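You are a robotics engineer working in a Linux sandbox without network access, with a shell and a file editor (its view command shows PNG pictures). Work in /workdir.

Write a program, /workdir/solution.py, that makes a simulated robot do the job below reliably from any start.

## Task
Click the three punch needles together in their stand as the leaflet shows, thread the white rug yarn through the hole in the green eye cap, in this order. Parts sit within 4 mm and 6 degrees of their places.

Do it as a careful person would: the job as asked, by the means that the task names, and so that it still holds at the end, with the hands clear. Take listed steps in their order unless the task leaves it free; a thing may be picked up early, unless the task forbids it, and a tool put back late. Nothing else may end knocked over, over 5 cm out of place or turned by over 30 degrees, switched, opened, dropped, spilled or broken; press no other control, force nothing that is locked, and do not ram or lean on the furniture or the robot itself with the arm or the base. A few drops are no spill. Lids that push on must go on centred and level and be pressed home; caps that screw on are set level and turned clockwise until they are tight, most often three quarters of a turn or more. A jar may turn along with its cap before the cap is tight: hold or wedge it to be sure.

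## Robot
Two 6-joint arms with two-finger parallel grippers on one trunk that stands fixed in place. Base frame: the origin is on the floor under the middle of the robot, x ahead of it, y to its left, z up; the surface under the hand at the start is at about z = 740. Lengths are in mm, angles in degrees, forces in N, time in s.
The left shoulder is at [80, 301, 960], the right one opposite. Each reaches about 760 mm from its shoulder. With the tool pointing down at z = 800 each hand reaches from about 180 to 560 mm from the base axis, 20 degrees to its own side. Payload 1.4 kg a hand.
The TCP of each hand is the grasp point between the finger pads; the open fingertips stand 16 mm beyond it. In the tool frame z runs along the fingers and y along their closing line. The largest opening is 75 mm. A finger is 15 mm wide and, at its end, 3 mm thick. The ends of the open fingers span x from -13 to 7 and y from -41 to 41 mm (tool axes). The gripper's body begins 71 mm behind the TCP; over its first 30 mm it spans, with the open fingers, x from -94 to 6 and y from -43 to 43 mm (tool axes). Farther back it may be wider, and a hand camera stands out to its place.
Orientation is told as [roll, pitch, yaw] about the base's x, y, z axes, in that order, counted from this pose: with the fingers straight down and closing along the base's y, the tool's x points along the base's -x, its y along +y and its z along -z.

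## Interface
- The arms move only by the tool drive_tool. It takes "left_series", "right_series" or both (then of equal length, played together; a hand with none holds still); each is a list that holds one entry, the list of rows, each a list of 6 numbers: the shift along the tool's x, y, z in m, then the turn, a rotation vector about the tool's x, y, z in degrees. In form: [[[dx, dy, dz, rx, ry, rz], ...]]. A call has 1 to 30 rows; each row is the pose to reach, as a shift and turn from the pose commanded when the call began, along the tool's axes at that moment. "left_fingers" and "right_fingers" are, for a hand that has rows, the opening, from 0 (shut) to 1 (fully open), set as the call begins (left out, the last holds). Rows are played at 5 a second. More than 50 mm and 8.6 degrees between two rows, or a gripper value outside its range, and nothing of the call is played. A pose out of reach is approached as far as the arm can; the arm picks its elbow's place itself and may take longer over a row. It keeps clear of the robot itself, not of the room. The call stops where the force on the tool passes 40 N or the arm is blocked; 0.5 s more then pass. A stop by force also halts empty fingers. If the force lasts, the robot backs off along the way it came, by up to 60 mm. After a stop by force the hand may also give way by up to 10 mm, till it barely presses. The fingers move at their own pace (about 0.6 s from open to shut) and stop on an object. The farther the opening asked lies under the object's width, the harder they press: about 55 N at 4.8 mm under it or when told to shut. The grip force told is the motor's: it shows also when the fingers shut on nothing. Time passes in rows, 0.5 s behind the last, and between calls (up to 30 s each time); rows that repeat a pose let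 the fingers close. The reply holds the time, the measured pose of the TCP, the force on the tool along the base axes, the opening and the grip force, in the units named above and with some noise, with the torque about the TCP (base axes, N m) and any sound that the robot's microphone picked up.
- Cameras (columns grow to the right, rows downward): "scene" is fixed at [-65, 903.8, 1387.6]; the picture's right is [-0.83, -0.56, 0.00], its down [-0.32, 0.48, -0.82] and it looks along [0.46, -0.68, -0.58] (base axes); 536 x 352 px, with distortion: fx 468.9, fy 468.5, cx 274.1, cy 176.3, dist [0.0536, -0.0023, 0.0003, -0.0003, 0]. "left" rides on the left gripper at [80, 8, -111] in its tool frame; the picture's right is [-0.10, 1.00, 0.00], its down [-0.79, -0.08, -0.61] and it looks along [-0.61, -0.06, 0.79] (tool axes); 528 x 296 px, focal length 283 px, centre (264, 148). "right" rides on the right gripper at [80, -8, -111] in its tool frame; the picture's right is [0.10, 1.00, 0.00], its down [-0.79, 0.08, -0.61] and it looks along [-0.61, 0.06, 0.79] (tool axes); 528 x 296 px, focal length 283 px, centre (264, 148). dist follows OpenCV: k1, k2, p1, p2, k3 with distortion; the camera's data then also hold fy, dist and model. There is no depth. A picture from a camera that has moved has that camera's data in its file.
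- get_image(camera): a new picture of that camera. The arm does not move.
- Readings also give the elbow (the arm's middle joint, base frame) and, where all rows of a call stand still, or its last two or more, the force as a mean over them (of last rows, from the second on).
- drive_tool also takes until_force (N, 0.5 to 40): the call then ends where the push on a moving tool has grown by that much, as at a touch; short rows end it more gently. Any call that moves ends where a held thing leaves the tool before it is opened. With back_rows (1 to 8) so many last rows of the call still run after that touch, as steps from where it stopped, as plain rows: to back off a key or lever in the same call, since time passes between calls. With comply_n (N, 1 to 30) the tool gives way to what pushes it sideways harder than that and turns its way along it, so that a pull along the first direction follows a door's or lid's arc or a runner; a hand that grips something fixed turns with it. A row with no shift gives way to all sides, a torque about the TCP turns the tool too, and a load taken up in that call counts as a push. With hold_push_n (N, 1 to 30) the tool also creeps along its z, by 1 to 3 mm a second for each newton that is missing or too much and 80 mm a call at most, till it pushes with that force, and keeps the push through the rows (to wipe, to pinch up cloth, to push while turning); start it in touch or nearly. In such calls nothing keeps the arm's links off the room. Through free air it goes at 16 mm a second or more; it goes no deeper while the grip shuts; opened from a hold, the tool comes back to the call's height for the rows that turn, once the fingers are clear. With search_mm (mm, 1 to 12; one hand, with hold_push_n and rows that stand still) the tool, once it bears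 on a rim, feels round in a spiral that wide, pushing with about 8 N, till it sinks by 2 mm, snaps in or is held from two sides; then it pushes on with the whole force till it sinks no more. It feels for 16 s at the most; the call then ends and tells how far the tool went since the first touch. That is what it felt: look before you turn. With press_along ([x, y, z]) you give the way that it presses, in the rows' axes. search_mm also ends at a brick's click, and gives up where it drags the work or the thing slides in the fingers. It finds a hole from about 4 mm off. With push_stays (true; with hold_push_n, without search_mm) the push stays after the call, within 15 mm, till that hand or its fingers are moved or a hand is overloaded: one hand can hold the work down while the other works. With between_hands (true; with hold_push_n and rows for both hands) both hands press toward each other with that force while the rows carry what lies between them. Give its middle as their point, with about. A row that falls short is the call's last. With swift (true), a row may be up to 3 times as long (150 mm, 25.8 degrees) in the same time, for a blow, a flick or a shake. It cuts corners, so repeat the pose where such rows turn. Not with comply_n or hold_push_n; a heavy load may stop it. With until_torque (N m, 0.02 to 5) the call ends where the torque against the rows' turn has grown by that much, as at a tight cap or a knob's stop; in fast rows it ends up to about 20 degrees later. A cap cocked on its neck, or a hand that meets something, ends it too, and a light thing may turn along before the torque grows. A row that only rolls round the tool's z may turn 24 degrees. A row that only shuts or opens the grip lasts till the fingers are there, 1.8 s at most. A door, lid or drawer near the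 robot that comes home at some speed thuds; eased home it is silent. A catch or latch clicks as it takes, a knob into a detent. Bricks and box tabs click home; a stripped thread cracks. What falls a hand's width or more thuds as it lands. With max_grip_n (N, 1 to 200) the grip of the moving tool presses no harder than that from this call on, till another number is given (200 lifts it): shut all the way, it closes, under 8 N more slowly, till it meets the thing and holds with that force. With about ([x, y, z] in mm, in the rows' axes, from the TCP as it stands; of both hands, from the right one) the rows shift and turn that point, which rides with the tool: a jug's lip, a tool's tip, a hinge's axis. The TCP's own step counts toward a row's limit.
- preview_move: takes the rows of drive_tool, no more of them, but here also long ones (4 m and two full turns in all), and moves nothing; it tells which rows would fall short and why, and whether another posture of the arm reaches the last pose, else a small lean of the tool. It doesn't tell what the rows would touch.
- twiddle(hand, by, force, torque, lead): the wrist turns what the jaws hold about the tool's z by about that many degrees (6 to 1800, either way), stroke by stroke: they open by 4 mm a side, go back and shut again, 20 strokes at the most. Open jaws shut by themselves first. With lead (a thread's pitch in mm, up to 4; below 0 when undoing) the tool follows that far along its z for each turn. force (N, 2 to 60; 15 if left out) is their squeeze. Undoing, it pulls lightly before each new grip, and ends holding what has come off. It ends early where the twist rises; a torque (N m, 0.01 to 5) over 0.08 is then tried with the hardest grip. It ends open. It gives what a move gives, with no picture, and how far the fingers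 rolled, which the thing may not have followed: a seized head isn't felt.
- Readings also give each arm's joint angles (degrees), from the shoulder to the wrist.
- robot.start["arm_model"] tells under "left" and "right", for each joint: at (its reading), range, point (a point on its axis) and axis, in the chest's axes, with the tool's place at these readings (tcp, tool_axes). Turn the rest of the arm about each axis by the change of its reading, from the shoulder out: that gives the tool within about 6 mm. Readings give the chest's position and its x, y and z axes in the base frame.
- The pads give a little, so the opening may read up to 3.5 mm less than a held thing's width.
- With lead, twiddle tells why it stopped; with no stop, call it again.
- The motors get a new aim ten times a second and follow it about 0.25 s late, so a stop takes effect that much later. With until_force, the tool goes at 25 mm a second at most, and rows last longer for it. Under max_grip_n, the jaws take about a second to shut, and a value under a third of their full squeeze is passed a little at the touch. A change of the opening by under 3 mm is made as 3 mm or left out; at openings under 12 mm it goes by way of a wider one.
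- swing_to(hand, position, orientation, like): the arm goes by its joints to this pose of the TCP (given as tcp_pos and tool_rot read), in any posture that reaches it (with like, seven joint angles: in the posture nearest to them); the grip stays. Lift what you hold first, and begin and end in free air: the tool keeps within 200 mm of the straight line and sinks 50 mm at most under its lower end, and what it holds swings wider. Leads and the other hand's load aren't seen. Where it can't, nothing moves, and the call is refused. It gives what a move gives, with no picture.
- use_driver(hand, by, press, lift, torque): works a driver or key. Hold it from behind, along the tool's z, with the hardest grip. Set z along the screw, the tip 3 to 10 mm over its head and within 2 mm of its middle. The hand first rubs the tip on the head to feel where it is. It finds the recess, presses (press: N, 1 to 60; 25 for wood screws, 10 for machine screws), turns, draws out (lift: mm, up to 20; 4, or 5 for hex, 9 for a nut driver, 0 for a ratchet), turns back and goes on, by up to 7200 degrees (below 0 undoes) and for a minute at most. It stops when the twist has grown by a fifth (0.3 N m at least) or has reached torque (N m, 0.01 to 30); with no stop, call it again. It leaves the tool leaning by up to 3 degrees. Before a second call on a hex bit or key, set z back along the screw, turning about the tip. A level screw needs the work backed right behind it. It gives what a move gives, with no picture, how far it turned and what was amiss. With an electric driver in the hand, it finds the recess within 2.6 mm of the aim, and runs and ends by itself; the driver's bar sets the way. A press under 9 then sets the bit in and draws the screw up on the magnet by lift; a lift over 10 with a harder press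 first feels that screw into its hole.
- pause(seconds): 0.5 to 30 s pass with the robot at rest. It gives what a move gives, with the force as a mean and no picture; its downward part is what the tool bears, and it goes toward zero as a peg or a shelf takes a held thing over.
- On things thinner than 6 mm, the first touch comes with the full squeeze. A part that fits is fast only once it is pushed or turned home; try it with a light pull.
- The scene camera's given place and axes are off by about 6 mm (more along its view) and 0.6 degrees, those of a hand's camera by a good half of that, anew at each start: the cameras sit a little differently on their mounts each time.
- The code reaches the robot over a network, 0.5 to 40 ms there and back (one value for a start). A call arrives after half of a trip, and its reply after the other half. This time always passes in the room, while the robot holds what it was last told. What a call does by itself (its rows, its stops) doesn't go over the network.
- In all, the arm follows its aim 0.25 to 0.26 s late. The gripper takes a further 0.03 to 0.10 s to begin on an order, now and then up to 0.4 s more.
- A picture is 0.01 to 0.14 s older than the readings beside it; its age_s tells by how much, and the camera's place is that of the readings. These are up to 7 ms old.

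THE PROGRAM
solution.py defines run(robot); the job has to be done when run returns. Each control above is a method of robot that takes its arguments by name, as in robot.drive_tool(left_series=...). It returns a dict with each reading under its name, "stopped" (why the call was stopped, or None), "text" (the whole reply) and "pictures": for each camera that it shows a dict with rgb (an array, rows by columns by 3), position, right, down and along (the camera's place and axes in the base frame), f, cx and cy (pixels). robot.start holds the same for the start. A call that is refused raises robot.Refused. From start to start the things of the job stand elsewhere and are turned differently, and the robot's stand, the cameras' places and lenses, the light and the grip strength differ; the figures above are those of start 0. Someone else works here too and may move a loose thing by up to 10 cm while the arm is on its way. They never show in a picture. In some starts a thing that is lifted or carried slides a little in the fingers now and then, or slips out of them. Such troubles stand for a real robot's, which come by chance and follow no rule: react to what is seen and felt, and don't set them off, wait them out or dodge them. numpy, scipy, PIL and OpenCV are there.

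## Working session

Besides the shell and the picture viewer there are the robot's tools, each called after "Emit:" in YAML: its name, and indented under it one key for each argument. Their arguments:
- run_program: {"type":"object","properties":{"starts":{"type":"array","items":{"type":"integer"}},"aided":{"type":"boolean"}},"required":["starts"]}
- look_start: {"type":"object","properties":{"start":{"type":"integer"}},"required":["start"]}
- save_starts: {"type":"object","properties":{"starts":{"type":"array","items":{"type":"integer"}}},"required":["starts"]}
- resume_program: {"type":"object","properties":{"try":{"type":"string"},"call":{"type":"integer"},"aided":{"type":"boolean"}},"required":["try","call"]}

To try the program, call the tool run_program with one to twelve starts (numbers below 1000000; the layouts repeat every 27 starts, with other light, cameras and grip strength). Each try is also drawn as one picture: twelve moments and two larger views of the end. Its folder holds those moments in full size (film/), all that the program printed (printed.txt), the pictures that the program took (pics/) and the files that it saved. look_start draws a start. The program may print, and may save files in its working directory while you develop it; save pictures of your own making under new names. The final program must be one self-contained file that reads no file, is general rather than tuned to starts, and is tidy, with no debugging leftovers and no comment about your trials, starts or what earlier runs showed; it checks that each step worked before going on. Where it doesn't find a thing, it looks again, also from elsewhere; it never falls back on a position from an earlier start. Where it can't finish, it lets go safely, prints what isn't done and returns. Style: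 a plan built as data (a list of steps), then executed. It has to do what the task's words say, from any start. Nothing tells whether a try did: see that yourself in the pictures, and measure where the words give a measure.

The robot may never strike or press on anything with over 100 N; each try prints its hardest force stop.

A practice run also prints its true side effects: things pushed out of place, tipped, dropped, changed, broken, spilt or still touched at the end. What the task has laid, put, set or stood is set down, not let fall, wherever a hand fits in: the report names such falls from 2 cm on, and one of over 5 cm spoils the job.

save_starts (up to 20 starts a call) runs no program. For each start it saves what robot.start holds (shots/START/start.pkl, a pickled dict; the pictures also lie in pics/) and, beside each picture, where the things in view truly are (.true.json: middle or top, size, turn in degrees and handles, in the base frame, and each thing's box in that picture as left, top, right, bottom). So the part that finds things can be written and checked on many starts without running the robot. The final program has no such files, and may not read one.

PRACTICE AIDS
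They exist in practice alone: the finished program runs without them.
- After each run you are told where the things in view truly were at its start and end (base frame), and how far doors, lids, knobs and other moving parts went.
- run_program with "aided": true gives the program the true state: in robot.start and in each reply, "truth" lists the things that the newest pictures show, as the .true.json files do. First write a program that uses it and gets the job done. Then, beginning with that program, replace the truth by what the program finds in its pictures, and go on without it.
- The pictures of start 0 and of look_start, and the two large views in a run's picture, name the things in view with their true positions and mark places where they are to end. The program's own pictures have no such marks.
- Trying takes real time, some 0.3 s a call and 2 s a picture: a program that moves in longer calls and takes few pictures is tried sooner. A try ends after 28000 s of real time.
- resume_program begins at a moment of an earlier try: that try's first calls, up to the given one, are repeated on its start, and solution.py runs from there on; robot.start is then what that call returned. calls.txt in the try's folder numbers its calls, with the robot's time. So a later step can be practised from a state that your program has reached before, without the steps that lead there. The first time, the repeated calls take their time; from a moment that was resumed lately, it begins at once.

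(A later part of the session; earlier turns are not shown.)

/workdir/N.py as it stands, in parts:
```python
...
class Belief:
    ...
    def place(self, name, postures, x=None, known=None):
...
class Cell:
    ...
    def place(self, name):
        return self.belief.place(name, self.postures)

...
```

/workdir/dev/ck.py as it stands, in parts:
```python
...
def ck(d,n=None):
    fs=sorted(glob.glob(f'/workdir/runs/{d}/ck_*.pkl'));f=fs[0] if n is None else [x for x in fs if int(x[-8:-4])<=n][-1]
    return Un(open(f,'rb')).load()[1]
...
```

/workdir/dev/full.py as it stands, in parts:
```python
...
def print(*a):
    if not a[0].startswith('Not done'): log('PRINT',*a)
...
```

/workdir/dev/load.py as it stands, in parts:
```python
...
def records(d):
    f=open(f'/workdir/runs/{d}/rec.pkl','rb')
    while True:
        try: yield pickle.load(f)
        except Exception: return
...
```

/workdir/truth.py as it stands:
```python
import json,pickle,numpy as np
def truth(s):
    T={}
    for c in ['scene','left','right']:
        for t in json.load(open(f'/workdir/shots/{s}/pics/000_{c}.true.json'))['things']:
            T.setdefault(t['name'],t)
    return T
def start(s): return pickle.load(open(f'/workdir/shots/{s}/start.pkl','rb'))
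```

View /workdir/runs/039_start76/film.png

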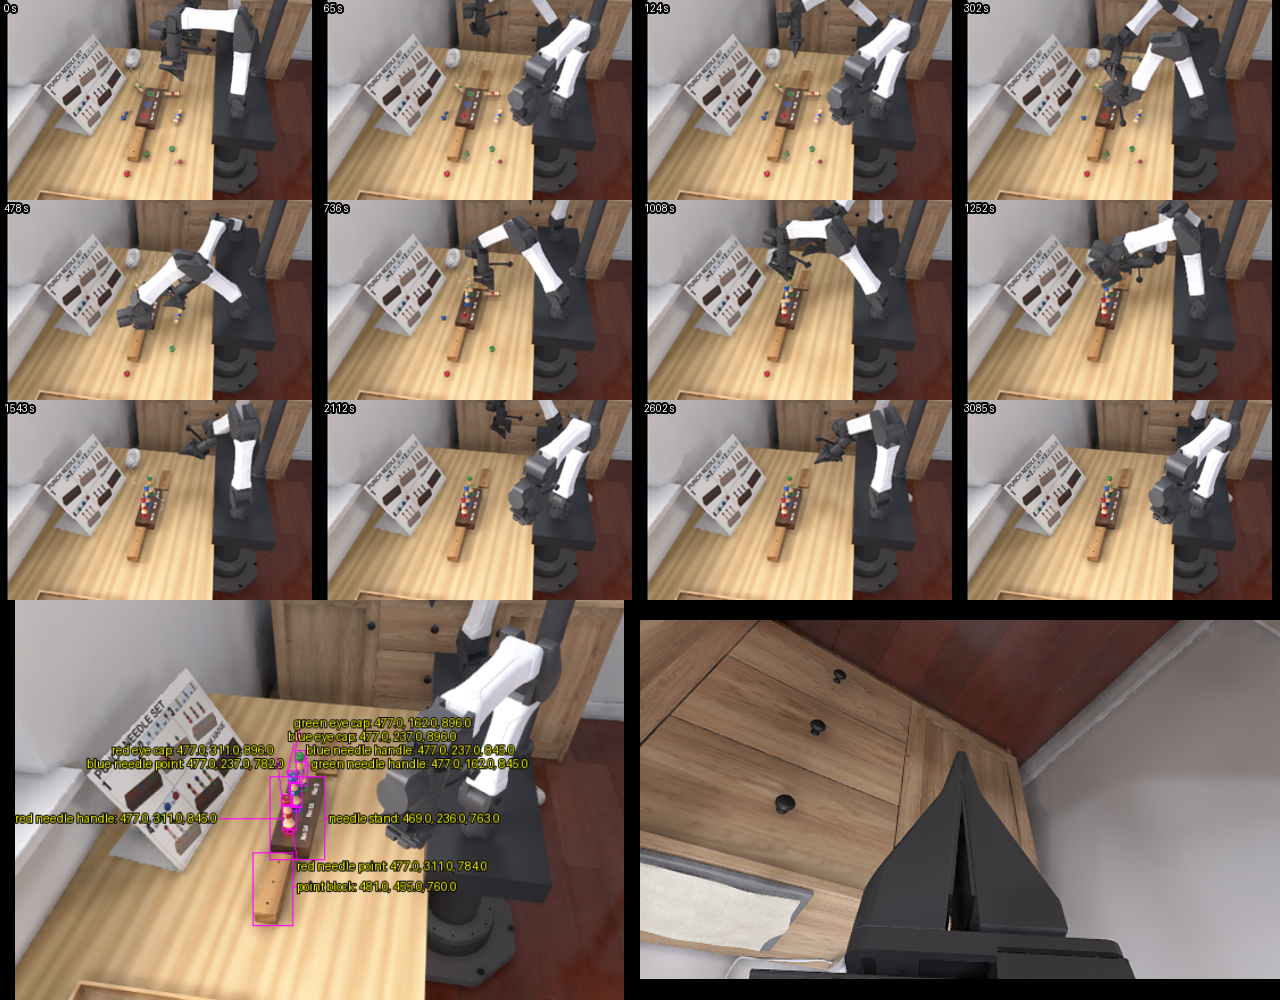

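```bash
cd /workdir; cat src/p6* src/p7*
```

```text
# ---------------------------------------------------------------- moving an arm

DEAD_BAND = np.array([0.25, 0.85, 0.48, 0.46, 0.39, 0.39])  # degrees by which friction holds a joint off its aim
PLAY = np.array([0.19, 0.06, 0.02, 0.04, 0.08, 0.08])  # degrees of slack behind the motor
SCATTER = np.array([0.12, 0.2, 0.15, 0.18, 0.12, 0.12])  # degrees by which a short step of a joint misses
STRICT, LAX = np.array([1, 1, 0.6, 0.7, 0.7, 0.5]), np.array([1, 1, 1, 0.18, 0.18, 0.18])  # weights on shift and turn
STIFFNESS = np.radians([75.0, 75, 75, 15, 11, 11])  # N m for each degree
FULL_GAP = 75.0


class Trouble(Exception):
    """A step did not work out."""


class Arm:
    """Drives one arm along true paths, making up for the friction and slack of its joints."""

    def __init__(self, robot, hand, belief):
        self.robot, self.hand, self.belief = robot, hand, belief
        self.slack, self.snaps, self.bumps, self.grip = np.zeros(6), 0, [], None
        self.read(robot.start)
        self.aim = self.motor.copy()
        self.opening = self.gap

    def read(self, reply):
        def reading(name):
            return reply[f"{self.hand}_{name}"]

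        self.told = pose(told_rotation(reading("tool_rot")), reading("tcp_pos"))
        self.motor = np.delete(reading("joint angles"), 2)
        self.sharpen(self.told)
        self.gap = reading("finger_gap")
        self.force = np.array(reply.get(f"{self.hand}_mean force") or reading("ft_force"))
        self.torque = np.array(reading("ft_torque"))
        self.text = reply["text"]
        self.snaps += "snap" in str(reply.get("heard"))

    def sharpen(self, told):
        """A told pose gives the joint angles more finely than their own readings."""
        exact = solve_joints(self.hand, told)
        if np.all(np.abs(exact - self.motor) < 0.6):
            self.motor = exact

    @property
    def q(self):
        return self.motor - self.slack

    @property
    def tool(self):
        return self.belief.tool(self.hand, self.q)

    def joints_for(self, T, near=None):
        """Joint angles that put the true tool at poses T; NaN where there are none."""
        q = np.broadcast_to(self.q if near is None else near, T.shape[:-2] + (6,))
        for _ in range(4):
            found = solve_joints(self.hand, T @ inverse(self.belief.tool(self.hand, q)) @ forward(self.hand, q))
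            q = np.where(np.isnan(found), q, found)
        return found

    def send(self, aims, **options):
        """Play joint aims as rows, with more between those that lie too far apart."""
        aims = np.vstack([self.aim, aims])
        steps = offset_of(forward(self.hand, aims[:-1]), forward(self.hand, aims[1:]))
        counts = 1 + np.maximum(norm(steps[:, :3]) / 44, norm(steps[:, 3:]) / 7.6).astype(int)
        aims = np.vstack([np.linspace(a, b, count + 1)[1:] for a, b, count in zip(aims, aims[1:], counts)])
        for rows in np.split(aims, range(30, len(aims), 30)):
            before = self.motor
            moves = offset_of(forward(self.hand, self.aim), forward(self.hand, rows)) * [1e-3, 1e-3, 1e-3, 1, 1, 1]
            reply = self.robot.drive_tool(**{f"{self.hand}_series": [moves.tolist()]}, **options)
            self.read(reply)
            self.slack = np.clip(self.slack + self.motor - before, -PLAY, PLAY)
            self.belief.travel(self.hand, np.abs(self.motor - before).sum())
            self.aim = rows[-1].copy()
            if reply["stopped"] or "out of reach" in self.text:
                self.aim = self.motor.copy()
                self.bumps.append(self.tool)
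                raise Trouble(f"the {self.hand} arm stopped short")

    def follow(self, path, free=True, **options):
        """Take the joints through a path, a row for each of its points; free says that it ends in free air."""
        for begin in range(0, len(path), 29):
            lead = np.clip(self.aim - self.q, -DEAD_BAND - PLAY, DEAD_BAND + PLAY)
            turning, run, aims = self.q, np.zeros(6), []
            for q in path[begin:begin + 29]:
                step = np.where(np.abs(q - turning) > 0.03, q - turning, 0)
                lead = np.where(step != 0, np.sign(step) * (DEAD_BAND + PLAY), lead)
                run = np.where(step * run < 0, step, run + step)
                turning = turning + step
                aims.append(turning + lead)
            self.send(np.array(aims + aims[-1:]), **options)
            self.slack = np.where(np.abs(run) > 0.6, np.sign(run) * PLAY, self.slack)
            if begin + 29 >= len(path):
                self.come_to_rest()
            if free and norm(self.force) < 8:
                off = self.motor + (np.abs(run) > 0.6) * np.sign(run) * DEAD_BAND - self.aim
                usual = np.where(np.abs(run) > 0.6, 0.3, DEAD_BAND + 0.3)
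                self.aim += off - np.clip(off, -usual, usual)

    def paced(self, path, pace):
        """Rows along a finely divided joint path, easing in and out; pace is the longest step in mm."""
        tools = forward(self.hand, path)
        steps = offset_of(tools[:-1], tools[1:])
        effort = np.max([norm(steps[:, :3]) / pace, norm(steps[:, 3:]) / min(5.8, 0.4 * pace),
                         np.abs(np.diff(path, axis=0)).max(-1) / 8], 0)
        done = np.concatenate([[0], np.cumsum(effort + 1e-9)])
        count = int(done[-1] + 1.5) + 1
        speed = np.minimum(1, np.minimum(np.arange(count) + 0.8, np.arange(count)[::-1] + 0.8) / 2)
        marks = np.cumsum(speed) / speed.sum() * done[-1]
        return np.column_stack([np.interp(marks, done, angles) for angles in path.T])

    def swing(self, stations, pace=32.0):
        """Go by the joints through the given postures."""
        rows, last = [], self.q
        for q in stations:
            rows.append(self.paced(np.linspace(last, q, 24), pace))
            last = q
        self.follow(np.vstack(rows))

    def slide(self, *goals, pace=12.0, **options):
        """Take the tool along straight lines through true poses."""
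        rows, last = [], self.tool
        for goal in goals:
            path = self.joints_for(blend(last, goal, np.linspace(0, 1, 16)))
            if not joint_room(path[1:]).min() > -1.5:
                raise Trouble(f"the {self.hand} arm cannot reach along that line")
            rows.append(self.paced(path, pace))
            last = goal
        self.follow(np.vstack(rows), **options)

    def miss(self, goal, point):
        """The shift of a point of the tool and the turn, in base axes, that are still missing to a true pose."""
        return np.concatenate([carry(goal, point) - carry(self.tool, point), turn_of(rot(goal) @ rot(self.tool).T)])

    def rates(self, point):
        """Shift of a point of the tool (mm) and turn (degrees) in base axes for a degree of each joint."""
        J = jacobian(self.hand, self.q)
        lever = spin(rot(self.tool), point)
        return np.vstack([np.radians(1000 * J[:3] + np.cross(J[3:].T, lever).T), J[3:]])

    def creep(self, goal, point=(0, 0, 0), weights=STRICT, rows=1):
        """One short step toward a true pose, by as few joints as will do, since each one that moves adds scatter."""
        J, miss = self.rates(point) * weights[:, None], self.miss(goal, point) * weights
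        used = np.array(list(itertools.product((0, 1), repeat=6)))
        steps = np.linalg.pinv(J * used[:, None]) @ miss * used
        step = steps[np.argmin(norm(steps @ J.T - miss) ** 2 + used @ (SCATTER * norm(J.T)) ** 2)]
        way, lead = np.sign(step), self.aim - self.motor
        lead = np.where(way * lead > 0.6 * DEAD_BAND, lead, way * DEAD_BAND)
        taut = np.where(step != 0, self.q + way * PLAY + lead, self.aim)
        if step.any():
            self.send(np.linspace(taut + step, taut, rows)[::-1])

    def settle(self, goal, point=(0, 0, 0), within=0.6, weights=STRICT, give=0.0):
        """Creep on until a point of the tool is where a true pose has it; each try is content with a little less.

        Where the tool bears on something, the pose rises by up to give.
        """
        for allowed in within + 0.07 * np.arange(16):
            if norm(self.miss(goal, point) * weights * [1, 1, 1, 0.6, 0.6, 0.6]) < allowed:
                break
            if give > 0 and self.force[2] > 6:
                goal, give = shifted(goal, 1.2 * UP), give - 1.2
            self.creep(goal, point, weights)
            if norm(self.force) > 12 and norm(self.miss(goal, point)[:3]) > 2.5:
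                self.bumps.append(self.tool)
                raise Trouble(f"something is in the way of the {self.hand} hand")

    def lean(self, force, goal, point):
        """One step toward pressing straight down with a force at a point of the tool, which keeps the goal's attitude."""
        J = self.rates(point)
        torque = np.degrees(J[:3].T @ np.clip(self.force - force * UP, -5, 5)) / 1000
        upright = np.linalg.solve(J, self.miss(goal, point) * [0.3, 0.3, 0, 0.5, 0.5, 0.5])
        aims = np.linspace(self.aim, self.aim + 0.7 * torque / STIFFNESS + upright, 4)
        self.send(aims[[1, 2, 3, 3, 3, 3]])

    def hold_still(self, rows=3, **options):
        self.send(np.tile(self.aim, (rows, 1)), **options)

    def come_to_rest(self):
        """A stretched arm goes on swaying after a move."""
        for _ in range(4 if self.q[2] < 48 else 0):
            before = self.motor
            self.hold_still(2)
            if np.abs(self.motor - before).max() < 0.4:
                break

    def set_fingers(self, opening):
        if opening != self.opening or abs(self.gap - opening) > 3:
            self.opening = opening
            self.hold_still(1, **{f"{self.hand}_fingers": float(np.clip(opening / FULL_GAP, 0, 1))})
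# ---------------------------------------------------------------- the work place: arms, cameras and what is known

PARK = np.array([-55.0, -10, 110, 70, 90, 0])
UNSURVEYED = [Box(at(700, 200, TABLE), np.array([1100, 1600, 170])),
              Box(pose(about(1, -54), [740, 200, 873]), np.array([440, 800, 60])),
              Box(at(900, 200, 880), np.array([300, 800, 280]))]


class Cell:
    def __init__(self, robot):
        self.robot = robot
        first = {name: Picture(data, name) for name, data in robot.start["pictures"].items()}
        self.belief = Belief(first["scene"].told, {})
        self.arms = {hand: Arm(robot, hand, self.belief) for hand in HANDS}
        self.told_mounts = {hand: inverse(self.arms[hand].told) @ first[hand].told for hand in HANDS}
        self.belief.mounts.update(self.told_mounts)
        self.gains = {hand: white_balance(first[hand].rgb) for hand in HANDS}
        self.furniture = {"unsurveyed": UNSURVEYED}
        self.last_seen, self.span, self.border, self.stand_misses = {}, None, 0.0, 0
        self.clicked, self.block_home = set(), None
        self.yarn = self.yarn_map = None  # its line on the table from the free end on, and all that has been seen of it
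        self.yarn_fold = None  # where it was last let go: what looks like an end there is a fold
        self.yarn_hand = self.pinch = self.held = None  # who holds it, how, and the shape of the end before the fingers
        self.threaded = None  # the direction in which it passes through the eye
        self.rng = np.random.default_rng(0)

    @property
    def postures(self):
        return {hand: arm.q for hand, arm in self.arms.items()}

    def known(self):
        return [name for name in THINGS if name in self.belief.frames]

    def place(self, name):
        return self.belief.place(name, self.postures)

    def parent(self, name):
        return self.belief.frames[name][0]

    def held_by(self, hand):
        return [name for name in self.known() if self.parent(name) == hand]

    def is_empty(self, hand):
        return not self.held_by(hand) and self.yarn_hand != hand

    def is_seated(self, name):
        return name in self.known() and self.parent(name) in THINGS

    def borne_by(self, name):
        return [other for other in self.known() if self.parent(other) == name]

    def forget(self, name):
        """Give up a part's place, and the places of those on it."""
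        for other in self.borne_by(name):
            self.forget(other)
        self.last_seen[name] = pos(self.place(name))
        del self.belief.frames[name]

    def thing(self, name):
        """A thing with those of its features that the parts put together leave in sight."""
        thing = THINGS[name]
        if name == "stand":
            filled = [PARTS[point].colour for point in self.borne_by(name)]
            return replace(thing, drums=[drum for drum in thing.drums if not drum.bare or drum.colour not in filled])
        if thing.kind == "point" and self.place(name)[2, 2] > 0.9:
            stub = [Drum(thing.colour, 7, 17, 3, slants=(0, 36), bare=True)]
            drums = [replace(drum, slants=(40, 180)) for drum in thing.drums] + [Drum(thing.colour, 7, 7, 7.4, "disc", slants=(0, 40))]
            return replace(thing, drums=[] if self.borne_by(name) else stub if self.parent(name) == "stand" else drums)
        return thing

    def shape(self, name):
        return THINGS[name].shape(self.place(name))

    def shapes(self, skip=()):
        """The things and the furniture, as obstacles."""
        things = [self.shape(name) for name in self.known() if name not in skip]
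        return things + [shape for name, shapes in self.furniture.items() if name not in skip for shape in shapes]

    @contextmanager
    def supposing(self, shapes, name="supposed"):
        """For a while, count some more shapes as obstacles, or others for a piece of furniture."""
        real, self.furniture = self.furniture, {**self.furniture, name: shapes}
        try:
            yield
        finally:
            self.furniture = real

    def boxes(self):
        return [self.shape("stand"), *self.furniture["point block"], *self.furniture["skein"]]

    def screens(self):
        """The furniture that can hide a part from a camera."""
        return self.furniture.get("point block", []) + self.furniture.get("leaflet", [])[:1]

    def arm_shapes(self, hand):
        arm = self.arms[hand]
        return arm_shapes(hand, arm.q, arm.tool, arm.gap)

    def parked_shapes(self, hand):
        return arm_shapes(hand, PARK, self.belief.tool(hand, PARK), FULL_GAP)

    def obstacles(self, hand):
        return self.shapes(self.held_by(hand)) + self.arm_shapes(OTHER[hand])

    def hand_balls(self, hand):
        """The gripper and what it holds."""
        balls = [gripper_balls(hand, self.arms[hand].gap)]
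        balls += [part_balls(THINGS[name], self.belief.relative(name)) for name in self.held_by(hand)]
        return np.vstack(balls)

    def arm_balls(self, hand, q, balls):
        """Centres and radii of the balls of a hand and its arm."""
        links, radii = link_balls(hand, q)
        return np.concatenate([carry(self.belief.tool(hand, q), balls[:, :3]), links], -2), np.append(balls[:, 3], radii)

    def rooms(self, hand, q, obstacles, balls, reach):
        """How far each ball of the hand and the arm stays from the table, the trunk and the obstacles."""
        points, radii = self.arm_balls(hand, q, balls)
        rooms = np.minimum(clearance(points, radii, obstacles, reach), points[..., 2] - radii - TABLE)
        rooms[..., -1] = np.minimum(rooms[..., -1], 2 * body_room(hand, q, balls) - 20)
        return rooms

    def room(self, hand, q, obstacles, balls=None, reach=40.0):
        return self.rooms(hand, q, obstacles, self.hand_balls(hand) if balls is None else balls, reach).min(-1)

    def route(self, hand, goal, margin=22.0):
        """Postures that lead an arm to goal by straight joint moves, or None."""
        arm, obstacles, balls = self.arms[hand], self.obstacles(hand), self.hand_balls(hand)
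        ends = np.array([arm.q, goal])
        tight = self.room(hand, ends, obstacles, balls)

        def free(a, b):
            way = np.linspace(a, b, 4 + int(np.abs(a - b) @ [0.5, 0.5, 0.4, 0.25, 0.2, 0.1]))
            gone = np.abs(way[:, None] - ends) @ [1, 1, 0.8, 0.5, 0.4, 0.2]
            needed = np.minimum(margin, (np.minimum(0.8 * tight, tight) - 0.5 + 0.7 * gone).min(-1))
            return np.all(self.room(hand, way, obstacles, balls, margin + 1) >= needed)

        if free(*ends):
            return [goal]
        tools = self.belief.tool(hand, ends)
        lifts = self.rng.uniform([-120, -60, 30], [30, 60, 220], (30, 1, 3))
        mixed = ends[0] + self.rng.uniform(-0.1, 1.1, (120, 6)) * (ends[1] - ends[0])
        extra = np.vstack([arm.joints_for(shifted(tools, lifts)).reshape(-1, 6),
                           mixed + self.rng.normal([0, -20, 0, 5, 0, 0], [8, 18, 20, 20, 12, 10], (120, 6))])
        extra = extra[joint_room(extra) > 2]
        nodes = np.vstack([ends, extra[self.room(hand, extra, obstacles, balls, margin + 6) > margin + 5]])
        costs, checked = norm((nodes[:, None] - nodes) * [1, 1, 1, 0.7, 0.6, 0.4]) + 8, set()
        for _ in range(150):
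            previous = dijkstra(costs, indices=0, return_predecessors=True)[1]
            if previous[1] < 0:
                break
            chain = [1]
            while chain[0] != 0:
                chain.insert(0, previous[chain[0]])
            for a, b in zip(chain, chain[1:]):
                if (a, b) not in checked and not free(nodes[a], nodes[b]):
                    costs[a, b] = costs[b, a] = 0
                    break
                checked.add((a, b))
            else:
                return list(nodes[chain[1:]])
        return None

    def go(self, hand, goal, pace=32.0):
        """Take an arm to a posture round everything that is known."""
        if not joint_room(goal) > -1.5:
            raise Trouble(f"the {hand} arm cannot reach there")
        if not self.get_to(hand, goal, pace):
            raise Trouble(f"no free way for the {hand} arm")

    def get_to(self, hand, goal, pace=32.0):
        """The same, but tells whether there was a way."""
        if np.abs(goal - self.arms[hand].q).max() < 0.5:
            return True
        if stations := self.route(hand, goal) or self.route(hand, goal, 10.0):
            self.arms[hand].swing(stations, pace)
        return bool(stations)

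    def park(self, hand):
        if np.abs(self.arms[hand].q - PARK).max() > 3:
            self.go(hand, PARK)

    def snap(self, hand):
        picture = Picture(self.robot.get_image(camera=hand)["pictures"][hand], hand)
        self.arms[hand].sharpen(picture.told @ inverse(self.told_mounts[hand]))
        picture.rgb *= self.gains[hand]
        picture.gap, picture.postures = self.arms[hand].gap, self.postures
        self.situate(picture)
        return picture

    def situate(self, picture):
        picture.place = self.belief.camera(picture)
        picture.screens = gripper_screens(self.belief.mounts[picture.camera], picture.gap)

    def viewpoints(self, hand, targets, distances, slants, count, obstacles, balls=None, margin=25.0):
        """Random free postures in which a hand's camera has a target in the clear upper middle of its view."""
        draw = self.rng.uniform
        slant = np.radians(draw(*slants, count))[:, None]
        ways = heading(draw(0, 360, count)) * np.sin(slant) - UP * np.cos(slant)
        aims = np.atleast_2d(targets)[self.rng.integers(len(np.atleast_2d(targets)), size=count)]
        cameras = pose(frame_along(ways) @ about(2, draw(0, 360, count)) @ about(0, -14),
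                       aims - ways * np.exp(draw(*np.log(distances), count))[:, None])
        tools = cameras @ inverse(self.belief.mounts[hand])
        q = self.arms[hand].joints_for(tools[joint_room(solve_joints(hand, tools)) > 0][:4000])
        q = q[joint_room(q) > 6]
        q = q[self.room(hand, q, obstacles, balls, margin + 1) > margin]
        return q, self.belief.tool(hand, q) @ self.belief.mounts[hand]

    def check_stand(self, misses=2):
        if self.stand_misses >= misses:
            raise Trouble("the stand is not where it was")

    def bring_camera(self, target, slants, hands, rate, keep_off=()):
        """Bring the camera of an empty hand close to a spot, with a free line of sight; gives that hand, or None.

        rate weighs the lines of sight. With both hands to choose from, the other one is parked.
        """
        offers = []
        for hand in hands:
            obstacles = self.shapes() + self.parked_shapes(OTHER[hand]) if len(hands) > 1 else self.obstacles(hand)
            balls = np.vstack([gripper_balls(hand, gap) for gap in (0, FULL_GAP)])
            q, cameras = self.viewpoints(hand, target, (130, 430), slants, 30000, obstacles, balls, 20.0)
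            apart = clearance(*self.arm_balls(hand, q, balls), keep_off, 43).min(-1) > 42
            q, cameras = q[apart], cameras[apart]
            sights, distances = unit(target - pos(cameras)), norm(target - pos(cameras))
            lines = target - sights[:, None] * np.geomspace(35, 170, 12)[:, None]
            scores = np.clip(clearance(lines, 0, obstacles, 15).min(-1) / 12, 0.01, 1) * rate(sights) / distances
            scores *= np.minimum(joint_room(q) / 14, 1) / (1 + norm(q - self.arms[hand].q) / 500)
            offers += [(scores[k], hand, q[k]) for k in np.argsort(-scores)[:4]]
        for _, hand, q in sorted(offers, key=lambda offer: -offer[0]):
            if len(hands) > 1:
                self.park(OTHER[hand])
            if self.get_to(hand, q):
                self.arms[hand].set_fingers(FULL_GAP)
                return hand
        return None

    def view(self, target, slants, hands=HANDS, rate=lambda sights: 1, keep_off=()):
        """Look at a spot from close by."""
        for angles in (slants, (0, 80)):
            if hand := self.bring_camera(target, angles, hands, rate, keep_off):
                return self.look(hand)
        raise Trouble("no camera can be brought near")

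    def sight(self, picture, name, doubt, shapes, tipped=0):
        """Look for a thing's outline in a picture near where it is believed to be."""
        thing, guess = self.thing(name), self.belief.place(name, picture.postures) @ nudge([0, 0, 0, 0, tipped, 0])
        blur = 2.5 * math.sqrt(np.trace(doubt[:3, :3]) / 2) * picture.f[0] / norm(picture.local(pos(guess)))
        if blur > 6:
            guess = rough_fit(picture, guess, thing.drums, min(1.2 * blur, 24))
        width = np.clip(2 + blur, 3, 6)
        floor = np.diag(np.square([0.7, 0.7, 0.7, 0.7, 0.7, 0.7]))
        place, (edges,) = fit_outline(lambda place, span: [thing.trace(picture, place, span, shapes)], guess,
                                      np.linalg.inv(3 * doubt + floor), (width, max(width / 2, 2.5), 2))
        return Sighting(edges, place)

    def sightings(self, picture, names=None):
        """What a picture confirms of the known things, and which it should show but does not."""
        known = self.known()
        places = {name: self.belief.place(name, picture.postures) for name in known}
        names = [name for name in names or known if self.thing(name).drums
                 and picture.shows(carry(places[name], THINGS[name].middles()), -15).any()
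                 and norm(picture.local(pos(places[name]))) < 650]
        found, missed, other_hand = {}, [], OTHER[picture.camera]
        fixed = self.screens() + arm_shapes(
            other_hand, picture.postures[other_hand], self.belief.place(other_hand, picture.postures), self.arms[other_hand].gap)
        for name, doubt in self.belief.doubts(picture, names).items():
            shapes = [THINGS[other].shape(places[other]) for other in known if other != name]
            tips = (0, -14, 14) if self.parent(name) in HANDS and doubt[4, 4] > 36 else (0,)
            sighting = max((self.sight(picture, name, doubt, shapes + fixed, tipped) for tipped in tips),
                           key=lambda seen: seen.hits)
            r = sighting.residuals(inverse(picture.place) @ places[name])
            surprise = r @ np.linalg.solve(sighting.root @ doubt @ sighting.root.T + np.eye(6), r)
            if sighting.hits >= max(10, 0.45 * sighting.looked) and surprise < 40:
                found[name] = sighting
            elif sighting.looked >= 20:
                missed.append(name)
        return found, missed

    def on_stand(self, names):
        return [name for name in names if name == "stand" or self.is_seated(name)]

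    def follow_stand(self, picture):
        """Allow for a small shift of the stand, if a picture then shows much more of it and of what it bears."""
        firm = self.belief.cov.copy()
        self.belief.loosen("stand", (3.5, 3.5, 0, 0, 0, 2))
        found, missed = self.sightings(picture)
        if len(self.on_stand(found)) >= len(self.on_stand(picture.found)) + 2 > 2 * len(self.on_stand(missed)):
            picture.found, picture.missed = found, missed
        else:
            self.belief.cov = firm

    def look(self, hand, new_hold=False):
        """Take a picture and learn from it; it keeps the names of what it found and missed.

        What the hand itself holds always looks the same to it, so that counts only once for each hold.
        """
        picture = self.snap(hand)
        self.study(picture, new_hold)
        return picture

    def study(self, picture, new_hold):
        picture.found, picture.missed = self.sightings(picture)
        if len(self.on_stand(picture.missed)) >= max(2, len(self.on_stand(picture.found))):
            self.follow_stand(picture)
        if news := {name: seen for name, seen in picture.found.items() if new_hold or self.parent(name) != picture.camera}:
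            self.belief.absorb([(picture, news)], rounds=3)
        if self.on_stand(picture.found):
            self.stand_misses = 0
        elif "stand" in picture.missed:
            self.stand_misses += 1
```

```bash
cd /workdir; sed -n 740,800p runs/039_start76/log.txt | cut -c1-140 | grep -v "^ *fingers" | head -70; python3 - <<'E'
from truth import *
for t in truth(22):
    if 'yarn' in t['name'] or 'skein' in t['name']: print(t)
E
cat dev/calls.py
```

```text
    look 300 r found 0 missed [] green cap: - moved 0.0 err [ 0.3 -0.8 -0.7] tilt 0/0 yaw -88 z 896
    look 301 r found 2 missed [] green cap: - moved 0.0 err [ 0.3 -0.8 -0.7] tilt 0/0 yaw -88 z 896
   yarn end [400. 186. 742.] dir -119 len 45
   pinch left 110.0 1 [-25. -14.   8.] 0.32
   pinch left 110.0 -1 [35.  4. -9.] 0.06
   pinch left 160.0 1 [ -4. -20.   4.] 0.42
   pinch left 160.0 -1 [-39.  -6.  -7.] 0.31
   pinch left 220.0 1 [-15.   6.  11.] 0.46
   pinch left 220.0 -1 [21.  1. -9.] 0.39
   pinch right 110.0 1 [-40. -15.  -3.] 0.31
   pinch right 110.0 -1 [-21.   8.  -1.] 0.08
   pinch right 160.0 1 [ -5. -10.  -5.] 0.65
   pinch right 160.0 -1 [31. 11.  0.] 0.38
   pinch right 220.0 1 [ 12. -26.   1.] 0.32
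   pinch right 220.0 -1 [-33.   7. -10.] 0.32
  >pinch_yarn right out160 side1 [ -5. -10.  -5.] s0.65 [call 1017]
    look 302 r found 0 missed [] green cap: - moved 0.0 err [ 0.3 -0.8 -0.7] tilt 0/0 yaw -88 z 896
    look 303 r found 0 missed [] green cap: - moved 0.0 err [ 0.3 -0.8 -0.7] tilt 0/0 yaw -88 z 896
     held 304 68mm [[9.9, -0.0, 13.3], [32.9, 24.1, 9.3], [50.2, 49.2, 6.4]] in eye frame [[201.4, 1.6, -114.0], [149.9, -36.1, -110.3]] cap
    look 305 r found 0 missed [] green cap: - moved 0.0 err [ 0.3 -0.8 -0.7] tilt 0/0 yaw -88 z 896
     held 306 68mm [[9.9, -0.0, 13.3], [33.1, 23.7, 9.3], [49.8, 49.7, 6.4]] in eye frame [[218.3, -1.2, -104.6], [166.3, -38.4, -101.1]] ca
  >lay_yarn [call 1044]
     feed left 0.78 ('in', 45)
     feed right 0.94 ('in', 82)
  >find_yarn [call 1048]
    look 307 r found 0 missed [] green cap: - moved 0.0 err [ 0.3 -0.8 -0.7] tilt 0/0 yaw -88 z 896
    look 308 r found 1 missed [] green cap: - moved 0.0 err [ 0.3 -0.8 -0.7] tilt 0/0 yaw -88 z 896
    look 309 r found 1 missed [] green cap: - moved 0.0 err [ 0.3 -0.8 -0.7] tilt 0/0 yaw -88 z 896
    look 310 r found 0 missed [] green cap: - moved 0.0 err [ 0.3 -0.8 -0.7] tilt 0/0 yaw -88 z 896
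    look 311 r found 2 missed [] green cap: - moved 0.0 err [ 0.3 -0.8 -0.7] tilt 0/0 yaw -88 z 896
    look 312 r found 0 missed [] green cap: - moved 0.0 err [ 0.3 -0.8 -0.7] tilt 0/0 yaw -88 z 896
    look 313 l found 0 missed [] green cap: - moved 0.0 err [ 0.3 -0.8 -0.7] tilt 0/0 yaw -88 z 896
    look 314 r found 0 missed [] green cap: - moved 0.0 err [ 0.3 -0.8 -0.7] tilt 0/0 yaw -88 z 896
    look 315 r found 0 missed [] green cap: - moved 0.0 err [ 0.3 -0.8 -0.7] tilt 0/0 yaw -88 z 896
    look 316 r found 0 missed [] green cap: - moved 0.0 err [ 0.3 -0.8 -0.7] tilt 0/0 yaw -88 z 896
    look 317 r found 5 missed [] green cap: 15/15 moved 0.0 err [ 0.3 -0.8 -0.6] tilt 0/0 yaw -88 z 896
    look 318 r found 0 missed [] green cap: - moved 0.0 err [ 0.3 -0.8 -0.6] tilt 0/0 yaw -88 z 896
    look 319 r found 0 missed [] green cap: - moved 0.0 err [ 0.3 -0.8 -0.6] tilt 0/0 yaw -88 z 896
    look 320 r found 0 missed [] green cap: - moved 0.0 err [ 0.3 -0.8 -0.6] tilt 0/0 yaw -88 z 896
    look 321 r found 0 missed [] green cap: - moved 0.0 err [ 0.3 -0.8 -0.6] tilt 0/0 yaw -88 z 896
    look 322 r found 0 missed [] green cap: - moved 0.0 err [ 0.3 -0.8 -0.6] tilt 0/0 yaw -88 z 896
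    look 323 r found 0 missed [] green cap: - moved 0.0 err [ 0.3 -0.8 -0.6] tilt 0/0 yaw -88 z 896
   yarn end [ 362. -284.  742.] dir 177 len 48
   pinch right 33.0 1 [ 0. -0.  0.] 1.0
   pinch right 38.0 1 [-0.  0.  0.] 1.0
   pinch right 38.00000000000012 1 [ 0. -0. -0.] 1.0
from load import *
d,hand,a,b=sys.argv[1],sys.argv[2],int(sys.argv[3]),int(sys.argv[4])
for i,(n,kw,r) in enumerate(records(d)):
    if a<=i<=b and n=='drive_tool' and hand+'_series' in kw: print(i,np.shape(kw[hand+'_series'])[1],r[hand+'_tcp_pos'],r[hand+'_tool_rot'],r.get(hand+'_mean force') or r[hand+'_ft_force'],r[hand+'_finger_gap'],np.delete(r[hand+'_joint angles'],2).round().astype(int),r.get('heard') or '')Traceback (most recent call last):
  File "<stdin>", line 3, in <module>
TypeError: string indices must be integers, not 'str'
```

```bash
cd /workdir/dev; export OMP_NUM_THREADS=1 OPENBLAS_NUM_THREADS=1; python3 calls.py 039_start76 right 1017 1050 | cut -c1-150; cat > /tmp/a.py <<'E'
import sys;sys.path.insert(0,'/workdir/dev')
from ck import *
c=ck('039_start76',887)
print([ (s.place[:3,3].round(), s.size) if hasattr(s,'size') else s for s in c.furniture['skein']])
from load import *
R=records('039_start76')
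for i,(n,kw,r) in enumerate(R):
    if i>880 and i<1130 and isinstance(r,dict) and r.get('truth'):
        for t in r['truth']:
            if 'yarn' in t['name'] or 'skein' in t['name']: print(i,t['name'],t.get('centre'),t.get('corners'))
    if i>880 and isinstance(r,dict) and r.get('heard'): print(i,r['heard'])
E
timeout 300 python3 /tmp/a.py | awk 'NR==1 || $2" "$3" "$4" "$5" "$6" "$7" "$8!=p {print} {p=$2" "$3" "$4" "$5" "$6" "$7" "$8}' | cut -c1-220 | head -50
```

```text
1018 1 [383.4, 185.7, 807.4] [-22.5, 12.4, 151.7] [0.05, -0.55, 1.12] 14.3 [ 64  60  61  36 102 -92] 
1019 30 [493.2, -39.3, 793.9] [3.3, -9.7, 5.8] [-7.0, -4.2, -0.4] 14.3 [29 62 51 56 91 23] 
1020 2 [500.5, -39.3, 794.1] [4.2, -10.7, 3.3] [-0.2, -0.5, 1.0] 14.3 [29 63 51 55 91 25] 
1022 5 [496.9, -35.3, 769.3] [4.3, -10.6, 3.5] [-0.7, -0.9, 1.0] 14.3 [29 64 54 51 91 25] 
1023 1 [495.4, -35.4, 764.4] [4.2, -10.1, 3.5] [0.4, 0.0, 3.3] 14.3 [29 65 54 51 91 25] 
1024 3 [495.4, -35.5, 764.5] [4.2, -10.1, 3.5] [0.59, -0.1, 1.16] 14.3 [29 65 54 51 91 25] 
1025 3 [494.2, -35.5, 760.8] [4.0, -9.8, 3.6] [-4.1, -2.9, 0.9] 14.3 [29 65 54 50 91 26] 
1026 3 [494.0, -35.5, 760.5] [4.0, -9.7, 3.6] [-2.35, -1.41, 1.14] 14.3 [29 65 54 50 91 26] 
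1027 3 [494.5, -35.0, 759.6] [4.2, -9.8, 4.1] [-3.5, -1.4, 1.0] 14.3 [29 65 54 50 90 25] 
1028 3 [494.5, -35.0, 759.6] [4.2, -9.8, 4.1] [-3.53, -1.92, 1.02] 14.3 [29 65 54 50 90 25] 
1029 3 [496.4, -34.4, 758.5] [4.1, -10.4, 3.1] [-2.4, -2.2, 2.3] 14.3 [29 65 54 50 91 26] 
1030 3 [496.4, -34.4, 758.6] [4.1, -10.4, 3.1] [-3.45, -2.25, 1.54] 14.3 [29 65 54 50 91 26] 
1031 3 [496.4, -34.8, 758.7] [4.1, -10.4, 3.6] [1.4, 0.7, 1.2] 14.3 [29 65 54 50 91 25] 
1032 3 [496.4, -34.8, 758.6] [4.1, -10.4, 3.6] [1.7, 0.95, 1.9] 14.3 [29 65 54 50 91 25] 
1033 3 [496.3, -34.4, 758.9] [4.1, -10.6, 3.9] [8.1, 4.6, 3.4] 14.3 [30 65 54 49 91 25] 
1034 3 [496.3, -34.8, 758.6] [4.1, -10.5, 3.9] [5.08, 2.77, 3.41] 14.3 [30 65 54 49 91 25] 
1035 3 [496.5, -35.4, 758.4] [4.1, -10.6, 4.3] [1.5, 1.9, 4.7] 13.9 [29 65 55 49 91 25] 
1036 3 [496.6, -35.4, 758.5] [4.1, -10.7, 4.3] [2.84, 1.72, 3.76] 14.3 [29 65 55 49 91 25] 
1037 3 [496.6, -35.6, 758.2] [4.2, -10.8, 4.3] [2.5, 1.4, 5.7] 14.3 [29 65 55 48 91 25] 
1038 3 [496.6, -35.6, 758.3] [4.2, -10.8, 4.3] [3.51, 2.16, 5.66] 14.3 [29 65 55 48 91 25] 
1039 1 [495.7, -41.5, 757.7] [2.9, -10.8, 4.6] [2.71, 0.91, 6.01] 0.0 [29 64 56 49 92 24] 
1040 2 [495.7, -41.5, 757.7] [2.9, -10.8, 4.6] [1.85, 0.38, 6.13] 0.0 [29 64 56 49 92 24] 
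1041 7 [497.6, -40.1, 803.9] [3.7, -9.6, 3.7] [0.1, 0.9, -2.5] 0.0 [29 63 48 59 91 25] 
1043 5 [495.9, -57.5, 812.8] [3.3, -9.5, 4.0] [5.6, 3.1, -0.4] 0.0 [27 59 53 58 91 23] 
1045 11 [415.5, -141.0, 919.7] [-1.3, -9.4, 24.8] [1.3, 0.8, -0.8] 0.0 [25 28 83 60 91  0] 
1046 21 [513.4, -105.2, 764.8] [-0.9, -9.9, 24.6] [-7.7, -2.2, 0.6] 0.0 [24 62 58 50 91 -1] 
1047 1 [513.8, -105.5, 765.3] [-0.9, -9.9, 24.9] [-7.26, -2.87, 0.96] 13.9 [24 62 58 50 91 -1] 
1048 9 [515.4, -106.7, 815.1] [-0.9, -9.8, 24.8] [-1.0, 0.5, -2.1] 13.9 [23 59 52 58 91 -1] 
1049 9 [406.3, -147.8, 783.1] [0.2, 17.0, 6.3] [-4.5, -1.7, 0.9] 13.9 [20 61 64 72 86 13] 
1050 1 [406.3, -147.8, 783.2] [0.2, 17.1, 6.1] [-2.8, -0.59, 1.28] 74.8 [20 61 64 72 86 14] 
[(array([ 643., -135.,  775.]), array([153.,  84.,  76.]))]
881 white rug yarn [509.0, 60.0, 754.0] [[644.0, -66.0, 767.0], [415.0, 225.0, 741.0], [403.0, 181.0, 764.0], [643.0, -69.0, 772.0]]
881 rug wool skein [646.0, -143.0, 775.0] None
882 white rug yarn [509.0, 60.0, 754.0] [[644.0, -66.0, 767.0], [415.0, 225.0, 741.0], [403.0, 181.0, 764.0], [643.0, -69.0, 772.0]]
882 rug wool skein [646.0, -143.0, 775.0] None
883 white rug yarn [509.0, 60.0, 754.0] [[644.0, -66.0, 767.0], [415.0, 225.0, 741.0], [403.0, 181.0, 764.0], [643.0, -69.0, 772.0]]
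883 rug wool skein [646.0, -143.0, 775.0] None
884 white rug yarn [509.0, 60.0, 754.0] [[644.0, -66.0, 767.0], [415.0, 225.0, 741.0], [403.0, 181.0, 764.0], [643.0, -69.0, 772.0]]
884 rug wool skein [646.0, -143.0, 775.0] None
885 white rug yarn [509.0, 60.0, 754.0] [[644.0, -66.0, 767.0], [415.0, 225.0, 741.0], [403.0, 181.0, 764.0], [643.0, -69.0, 772.0]]
885 rug wool skein [646.0, -143.0, 775.0] None
886 white rug yarn [509.0, 60.0, 754.0] [[644.0, -66.0, 767.0], [415.0, 225.0, 741.0], [403.0, 181.0, 764.0], [643.0, -69.0, 772.0]]
890 rug wool skein [646.0, -143.0, 775.0] None
891 white rug yarn [509.0, 60.0, 754.0] [[644.0, -66.0, 767.0], [415.0, 225.0, 741.0], [403.0, 181.0, 764.0], [643.0, -69.0, 772.0]]
891 rug wool skein [646.0, -143.0, 775.0] None
892 white rug yarn [509.0, 60.0, 754.0] [[644.0, -66.0, 767.0], [415.0, 225.0, 741.0], [403.0, 181.0, 764.0], [643.0, -69.0, 772.0]]
892 rug wool skein [646.0, -143.0, 775.0] None
893 white rug yarn [509.0, 60.0, 754.0] [[644.0, -66.0, 767.0], [415.0, 225.0, 741.0], [403.0, 181.0, 764.0], [643.0, -69.0, 772.0]]
893 rug wool skein [646.0, -143.0, 775.0] None
894 white rug yarn [509.0, 60.0, 754.0] [[644.0, -66.0, 767.0], [415.0, 225.0, 741.0], [403.0, 181.0, 764.0], [643.0, -69.0, 772.0]]
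894 rug wool skein [646.0, -143.0, 775.0] None
895 white rug yarn [509.0, 60.0, 754.0] [[644.0, -66.0, 767.0], [415.0, 225.0, 741.0], [403.0, 181.0, 764.0], [643.0, -69.0, 772.0]]
895 rug wool skein [646.0, -143.0, 775.0] None
896 white rug yarn [509.0, 60.0, 754.0] [[644.0, -66.0, 767.0], [415.0, 225.0, 741.0], [403.0, 181.0, 764.0], [643.0, -69.0, 772.0]]
896 rug wool skein [646.0, -143.0, 775.0] None
897 white rug yarn [509.0, 60.0, 754.0] [[644.0, -66.0, 767.0], [415.0, 225.0, 741.0], [403.0, 181.0, 764.0], [643.0, -69.0, 772.0]]
899 rug wool skein [646.0, -143.0, 775.0] None
900 white rug yarn [509.0, 60.0, 754.0] [[644.0, -66.0, 767.0], [415.0, 225.0, 741.0], [403.0, 181.0, 764.0], [643.0, -69.0, 772.0]]
900 rug wool skein [646.0, -143.0, 775.0] None
901 white rug yarn [509.0, 60.0, 754.0] [[644.0, -66.0, 767.0], [415.0, 225.0, 741.0], [403.0, 181.0, 764.0], [643.0, -69.0, 772.0]]
901 rug wool skein [646.0, -143.0, 775.0] None
902 white rug yarn [509.0, 60.0, 754.0] [[644.0, -66.0, 767.0], [415.0, 225.0, 741.0], [403.0, 181.0, 764.0], [643.0, -69.0, 772.0]]
902 rug wool skein [646.0, -143.0, 775.0] None
903 white rug yarn [509.0, 60.0, 754.0] [[644.0, -66.0, 767.0], [415.0, 225.0, 741.0], [403.0, 181.0, 764.0], [643.0, -69.0, 772.0]]
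903 rug wool skein [646.0, -143.0, 775.0] None
904 white rug yarn [509.0, 60.0, 754.0] [[644.0, -66.0, 767.0], [415.0, 225.0, 741.0], [403.0, 181.0, 764.0], [643.0, -69.0, 772.0]]
904 rug wool skein [646.0, -143.0, 775.0] None
905 white rug yarn [509.0, 60.0, 754.0] [[644.0, -66.0, 767.0], [415.0, 225.0, 741.0], [403.0, 181.0, 764.0], [643.0, -69.0, 772.0]]
905 rug wool skein [646.0, -143.0, 775.0] None
906 white rug yarn [509.0, 60.0, 754.0] [[644.0, -66.0, 767.0], [415.0, 225.0, 741.0], [403.0, 181.0, 764.0], [643.0, -69.0, 772.0]]
906 rug wool skein [646.0, -143.0, 775.0] None
907 white rug yarn [509.0, 60.0, 754.0] [[644.0, -66.0, 767.0], [415.0, 225.0, 741.0], [403.0, 181.0, 764.0], [643.0, -69.0, 772.0]]
907 rug wool skein [646.0, -143.0, 775.0] None
908 white rug yarn [509.0, 60.0, 754.0] [[644.0, -66.0, 767.0], [415.0, 225.0, 741.0], [403.0, 181.0, 764.0], [643.0, -69.0, 772.0]]
908 rug wool skein [646.0, -143.0, 775.0] None
909 white rug yarn [509.0, 60.0, 754.0] [[644.0, -66.0, 767.0], [415.0, 225.0, 741.0], [403.0, 181.0, 764.0], [643.0, -69.0, 772.0]]
909 rug wool skein [646.0, -143.0, 775.0] None
910 white rug yarn [509.0, 60.0, 754.0] [[644.0, -66.0, 767.0], [415.0, 225.0, 741.0], [403.0, 181.0, 764.0], [643.0, -69.0, 772.0]]
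910 rug wool skein [646.0, -143.0, 775.0] None
911 white rug yarn [509.0, 60.0, 754.0] [[644.0, -66.0, 767.0], [415.0, 225.0, 741.0], [403.0, 181.0, 764.0], [643.0, -69.0, 772.0]]
```

```bash
cd /workdir/dev; export OMP_NUM_THREADS=1 OPENBLAS_NUM_THREADS=1; cat > /tmp/a.py <<'E'
import sys;sys.path.insert(0,'/workdir/dev')
from load import *
R=records('039_start76');last={}
for i,(n,kw,r) in enumerate(R):
    if i>880 and i<1130 and isinstance(r,dict) and r.get('truth'):
        for t in r['truth']:
            if 'yarn' in t['name'] or 'skein' in t['name']:
                s=str((t.get('centre'),t.get('corners'))).replace('.0','')
                if last.get(t['name'])!=s: print(i,t['name'],s)
                last[t['name']]=s
    if i>880 and isinstance(r,dict) and r.get('heard'): print(i,r['heard'])
E
timeout 300 python3 /tmp/a.py | cut -c1-150 | head -40
```

```text
881 white rug yarn ([509, 60, 754], [[644, -66, 767], [415, 225, 741], [403, 181, 764], [643, -69, 772]])
881 rug wool skein ([646, -143, 775], None)
920 white rug yarn ([509, 60, 753], [[644, -66, 767], [425, 234, 746], [418, 184, 753], [643, -69, 772]])
922 white rug yarn ([509, 60, 753], [[644, -66, 767], [424, 234, 746], [419, 183, 752], [643, -69, 772]])
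924 white rug yarn ([508, 60, 752], [[644, -66, 767], [424, 234, 747], [418, 183, 749], [643, -69, 772]])
926 white rug yarn ([508, 60, 752], [[644, -66, 767], [424, 234, 747], [418, 183, 752], [643, -69, 772]])
928 white rug yarn ([508, 60, 752], [[644, -66, 767], [424, 234, 747], [418, 183, 749], [643, -69, 772]])
932 white rug yarn ([508, 60, 752], [[644, -66, 767], [425, 233, 747], [412, 183, 751], [643, -69, 772]])
934 white rug yarn ([507, 59, 753], [[644, -66, 767], [424, 223, 744], [400, 179, 753], [643, -69, 772]])
1039 white rug yarn ([507, 58, 753], [[644, -67, 767], [424, 223, 744], [399, 179, 753], [643, -69, 772]])
1041 white rug yarn ([505, 57, 759], [[644, -67, 767], [425, 223, 744], [399, 179, 753], [643, -69, 772]])
1043 white rug yarn ([503, 47, 760], [[645, -67, 767], [425, 221, 743], [398, 179, 754], [494, -56, 794]])
1045 white rug yarn ([455, -61, 799], [[643, -69, 772], [424, 119, 741], [389, -119, 845], [413, -140, 902]])
1046 white rug yarn ([480, -61, 748], [[643, -69, 772], [424, 119, 741], [402, -115, 743], [517, -147, 741]])
1047 white rug yarn ([480, -60, 750], [[643, -69, 772], [424, 119, 741], [402, -115, 742], [517, -147, 743]])
1048 white rug yarn ([481, -58, 757], [[643, -69, 772], [424, 119, 741], [399, 78, 755], [528, -138, 759]])
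1049 white rug yarn ([454, -61, 751], [[643, -69, 772], [424, 119, 741], [347, -116, 751], [424, -146, 755]])
1050 white rug yarn ([454, -57, 750], [[643, -69, 772], [424, 119, 741], [347, -107, 748], [446, -132, 744]])
1052 white rug yarn ([457, -18, 757], [[643, -69, 772], [424, 119, 741], [365, -30, 742], [606, -77, 742]])
1054 white rug yarn ([454, -20, 756], [[643, -69, 772], [424, 119, 741], [358, -32, 742], [606, -78, 742]])
1056 white rug yarn ([428, 13, 796], [[603, -71, 772], [424, 119, 741], [354, 7, 782], [603, -71, 772]])
1056 rug wool skein ([633, -139, 775], None)
1057 white rug yarn ([436, 16, 752], [[603, -72, 772], [424, 119, 741], [339, -15, 743], [603, -72, 772]])
1059 white rug yarn ([445, 8, 753], [[603, -72, 772], [424, 119, 741], [345, -15, 743], [603, -72, 772]])
1061 white rug yarn ([418, -33, 753], [[603, -72, 772], [424, 119, 741], [315, -81, 741], [327, -118, 762]])
1063 white rug yarn ([260, -413, 823], [[327, -262, 743], [323, -255, 747], [224, -465, 974], [270, -460, 683]])
1063 rug wool skein ([256, -471, 611], None)
1064 white rug yarn ([-141, -721, 6], [[-8, -691, 4], [-8, -640, 2], [-304, -778, 36], [-304, -778, 36]])
1064 thud
1065 white rug yarn ([-142, -721, 5], [[-8, -691, 4], [-8, -640, 2], [-302, -776, 35], [-302, -776, 35]])
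```

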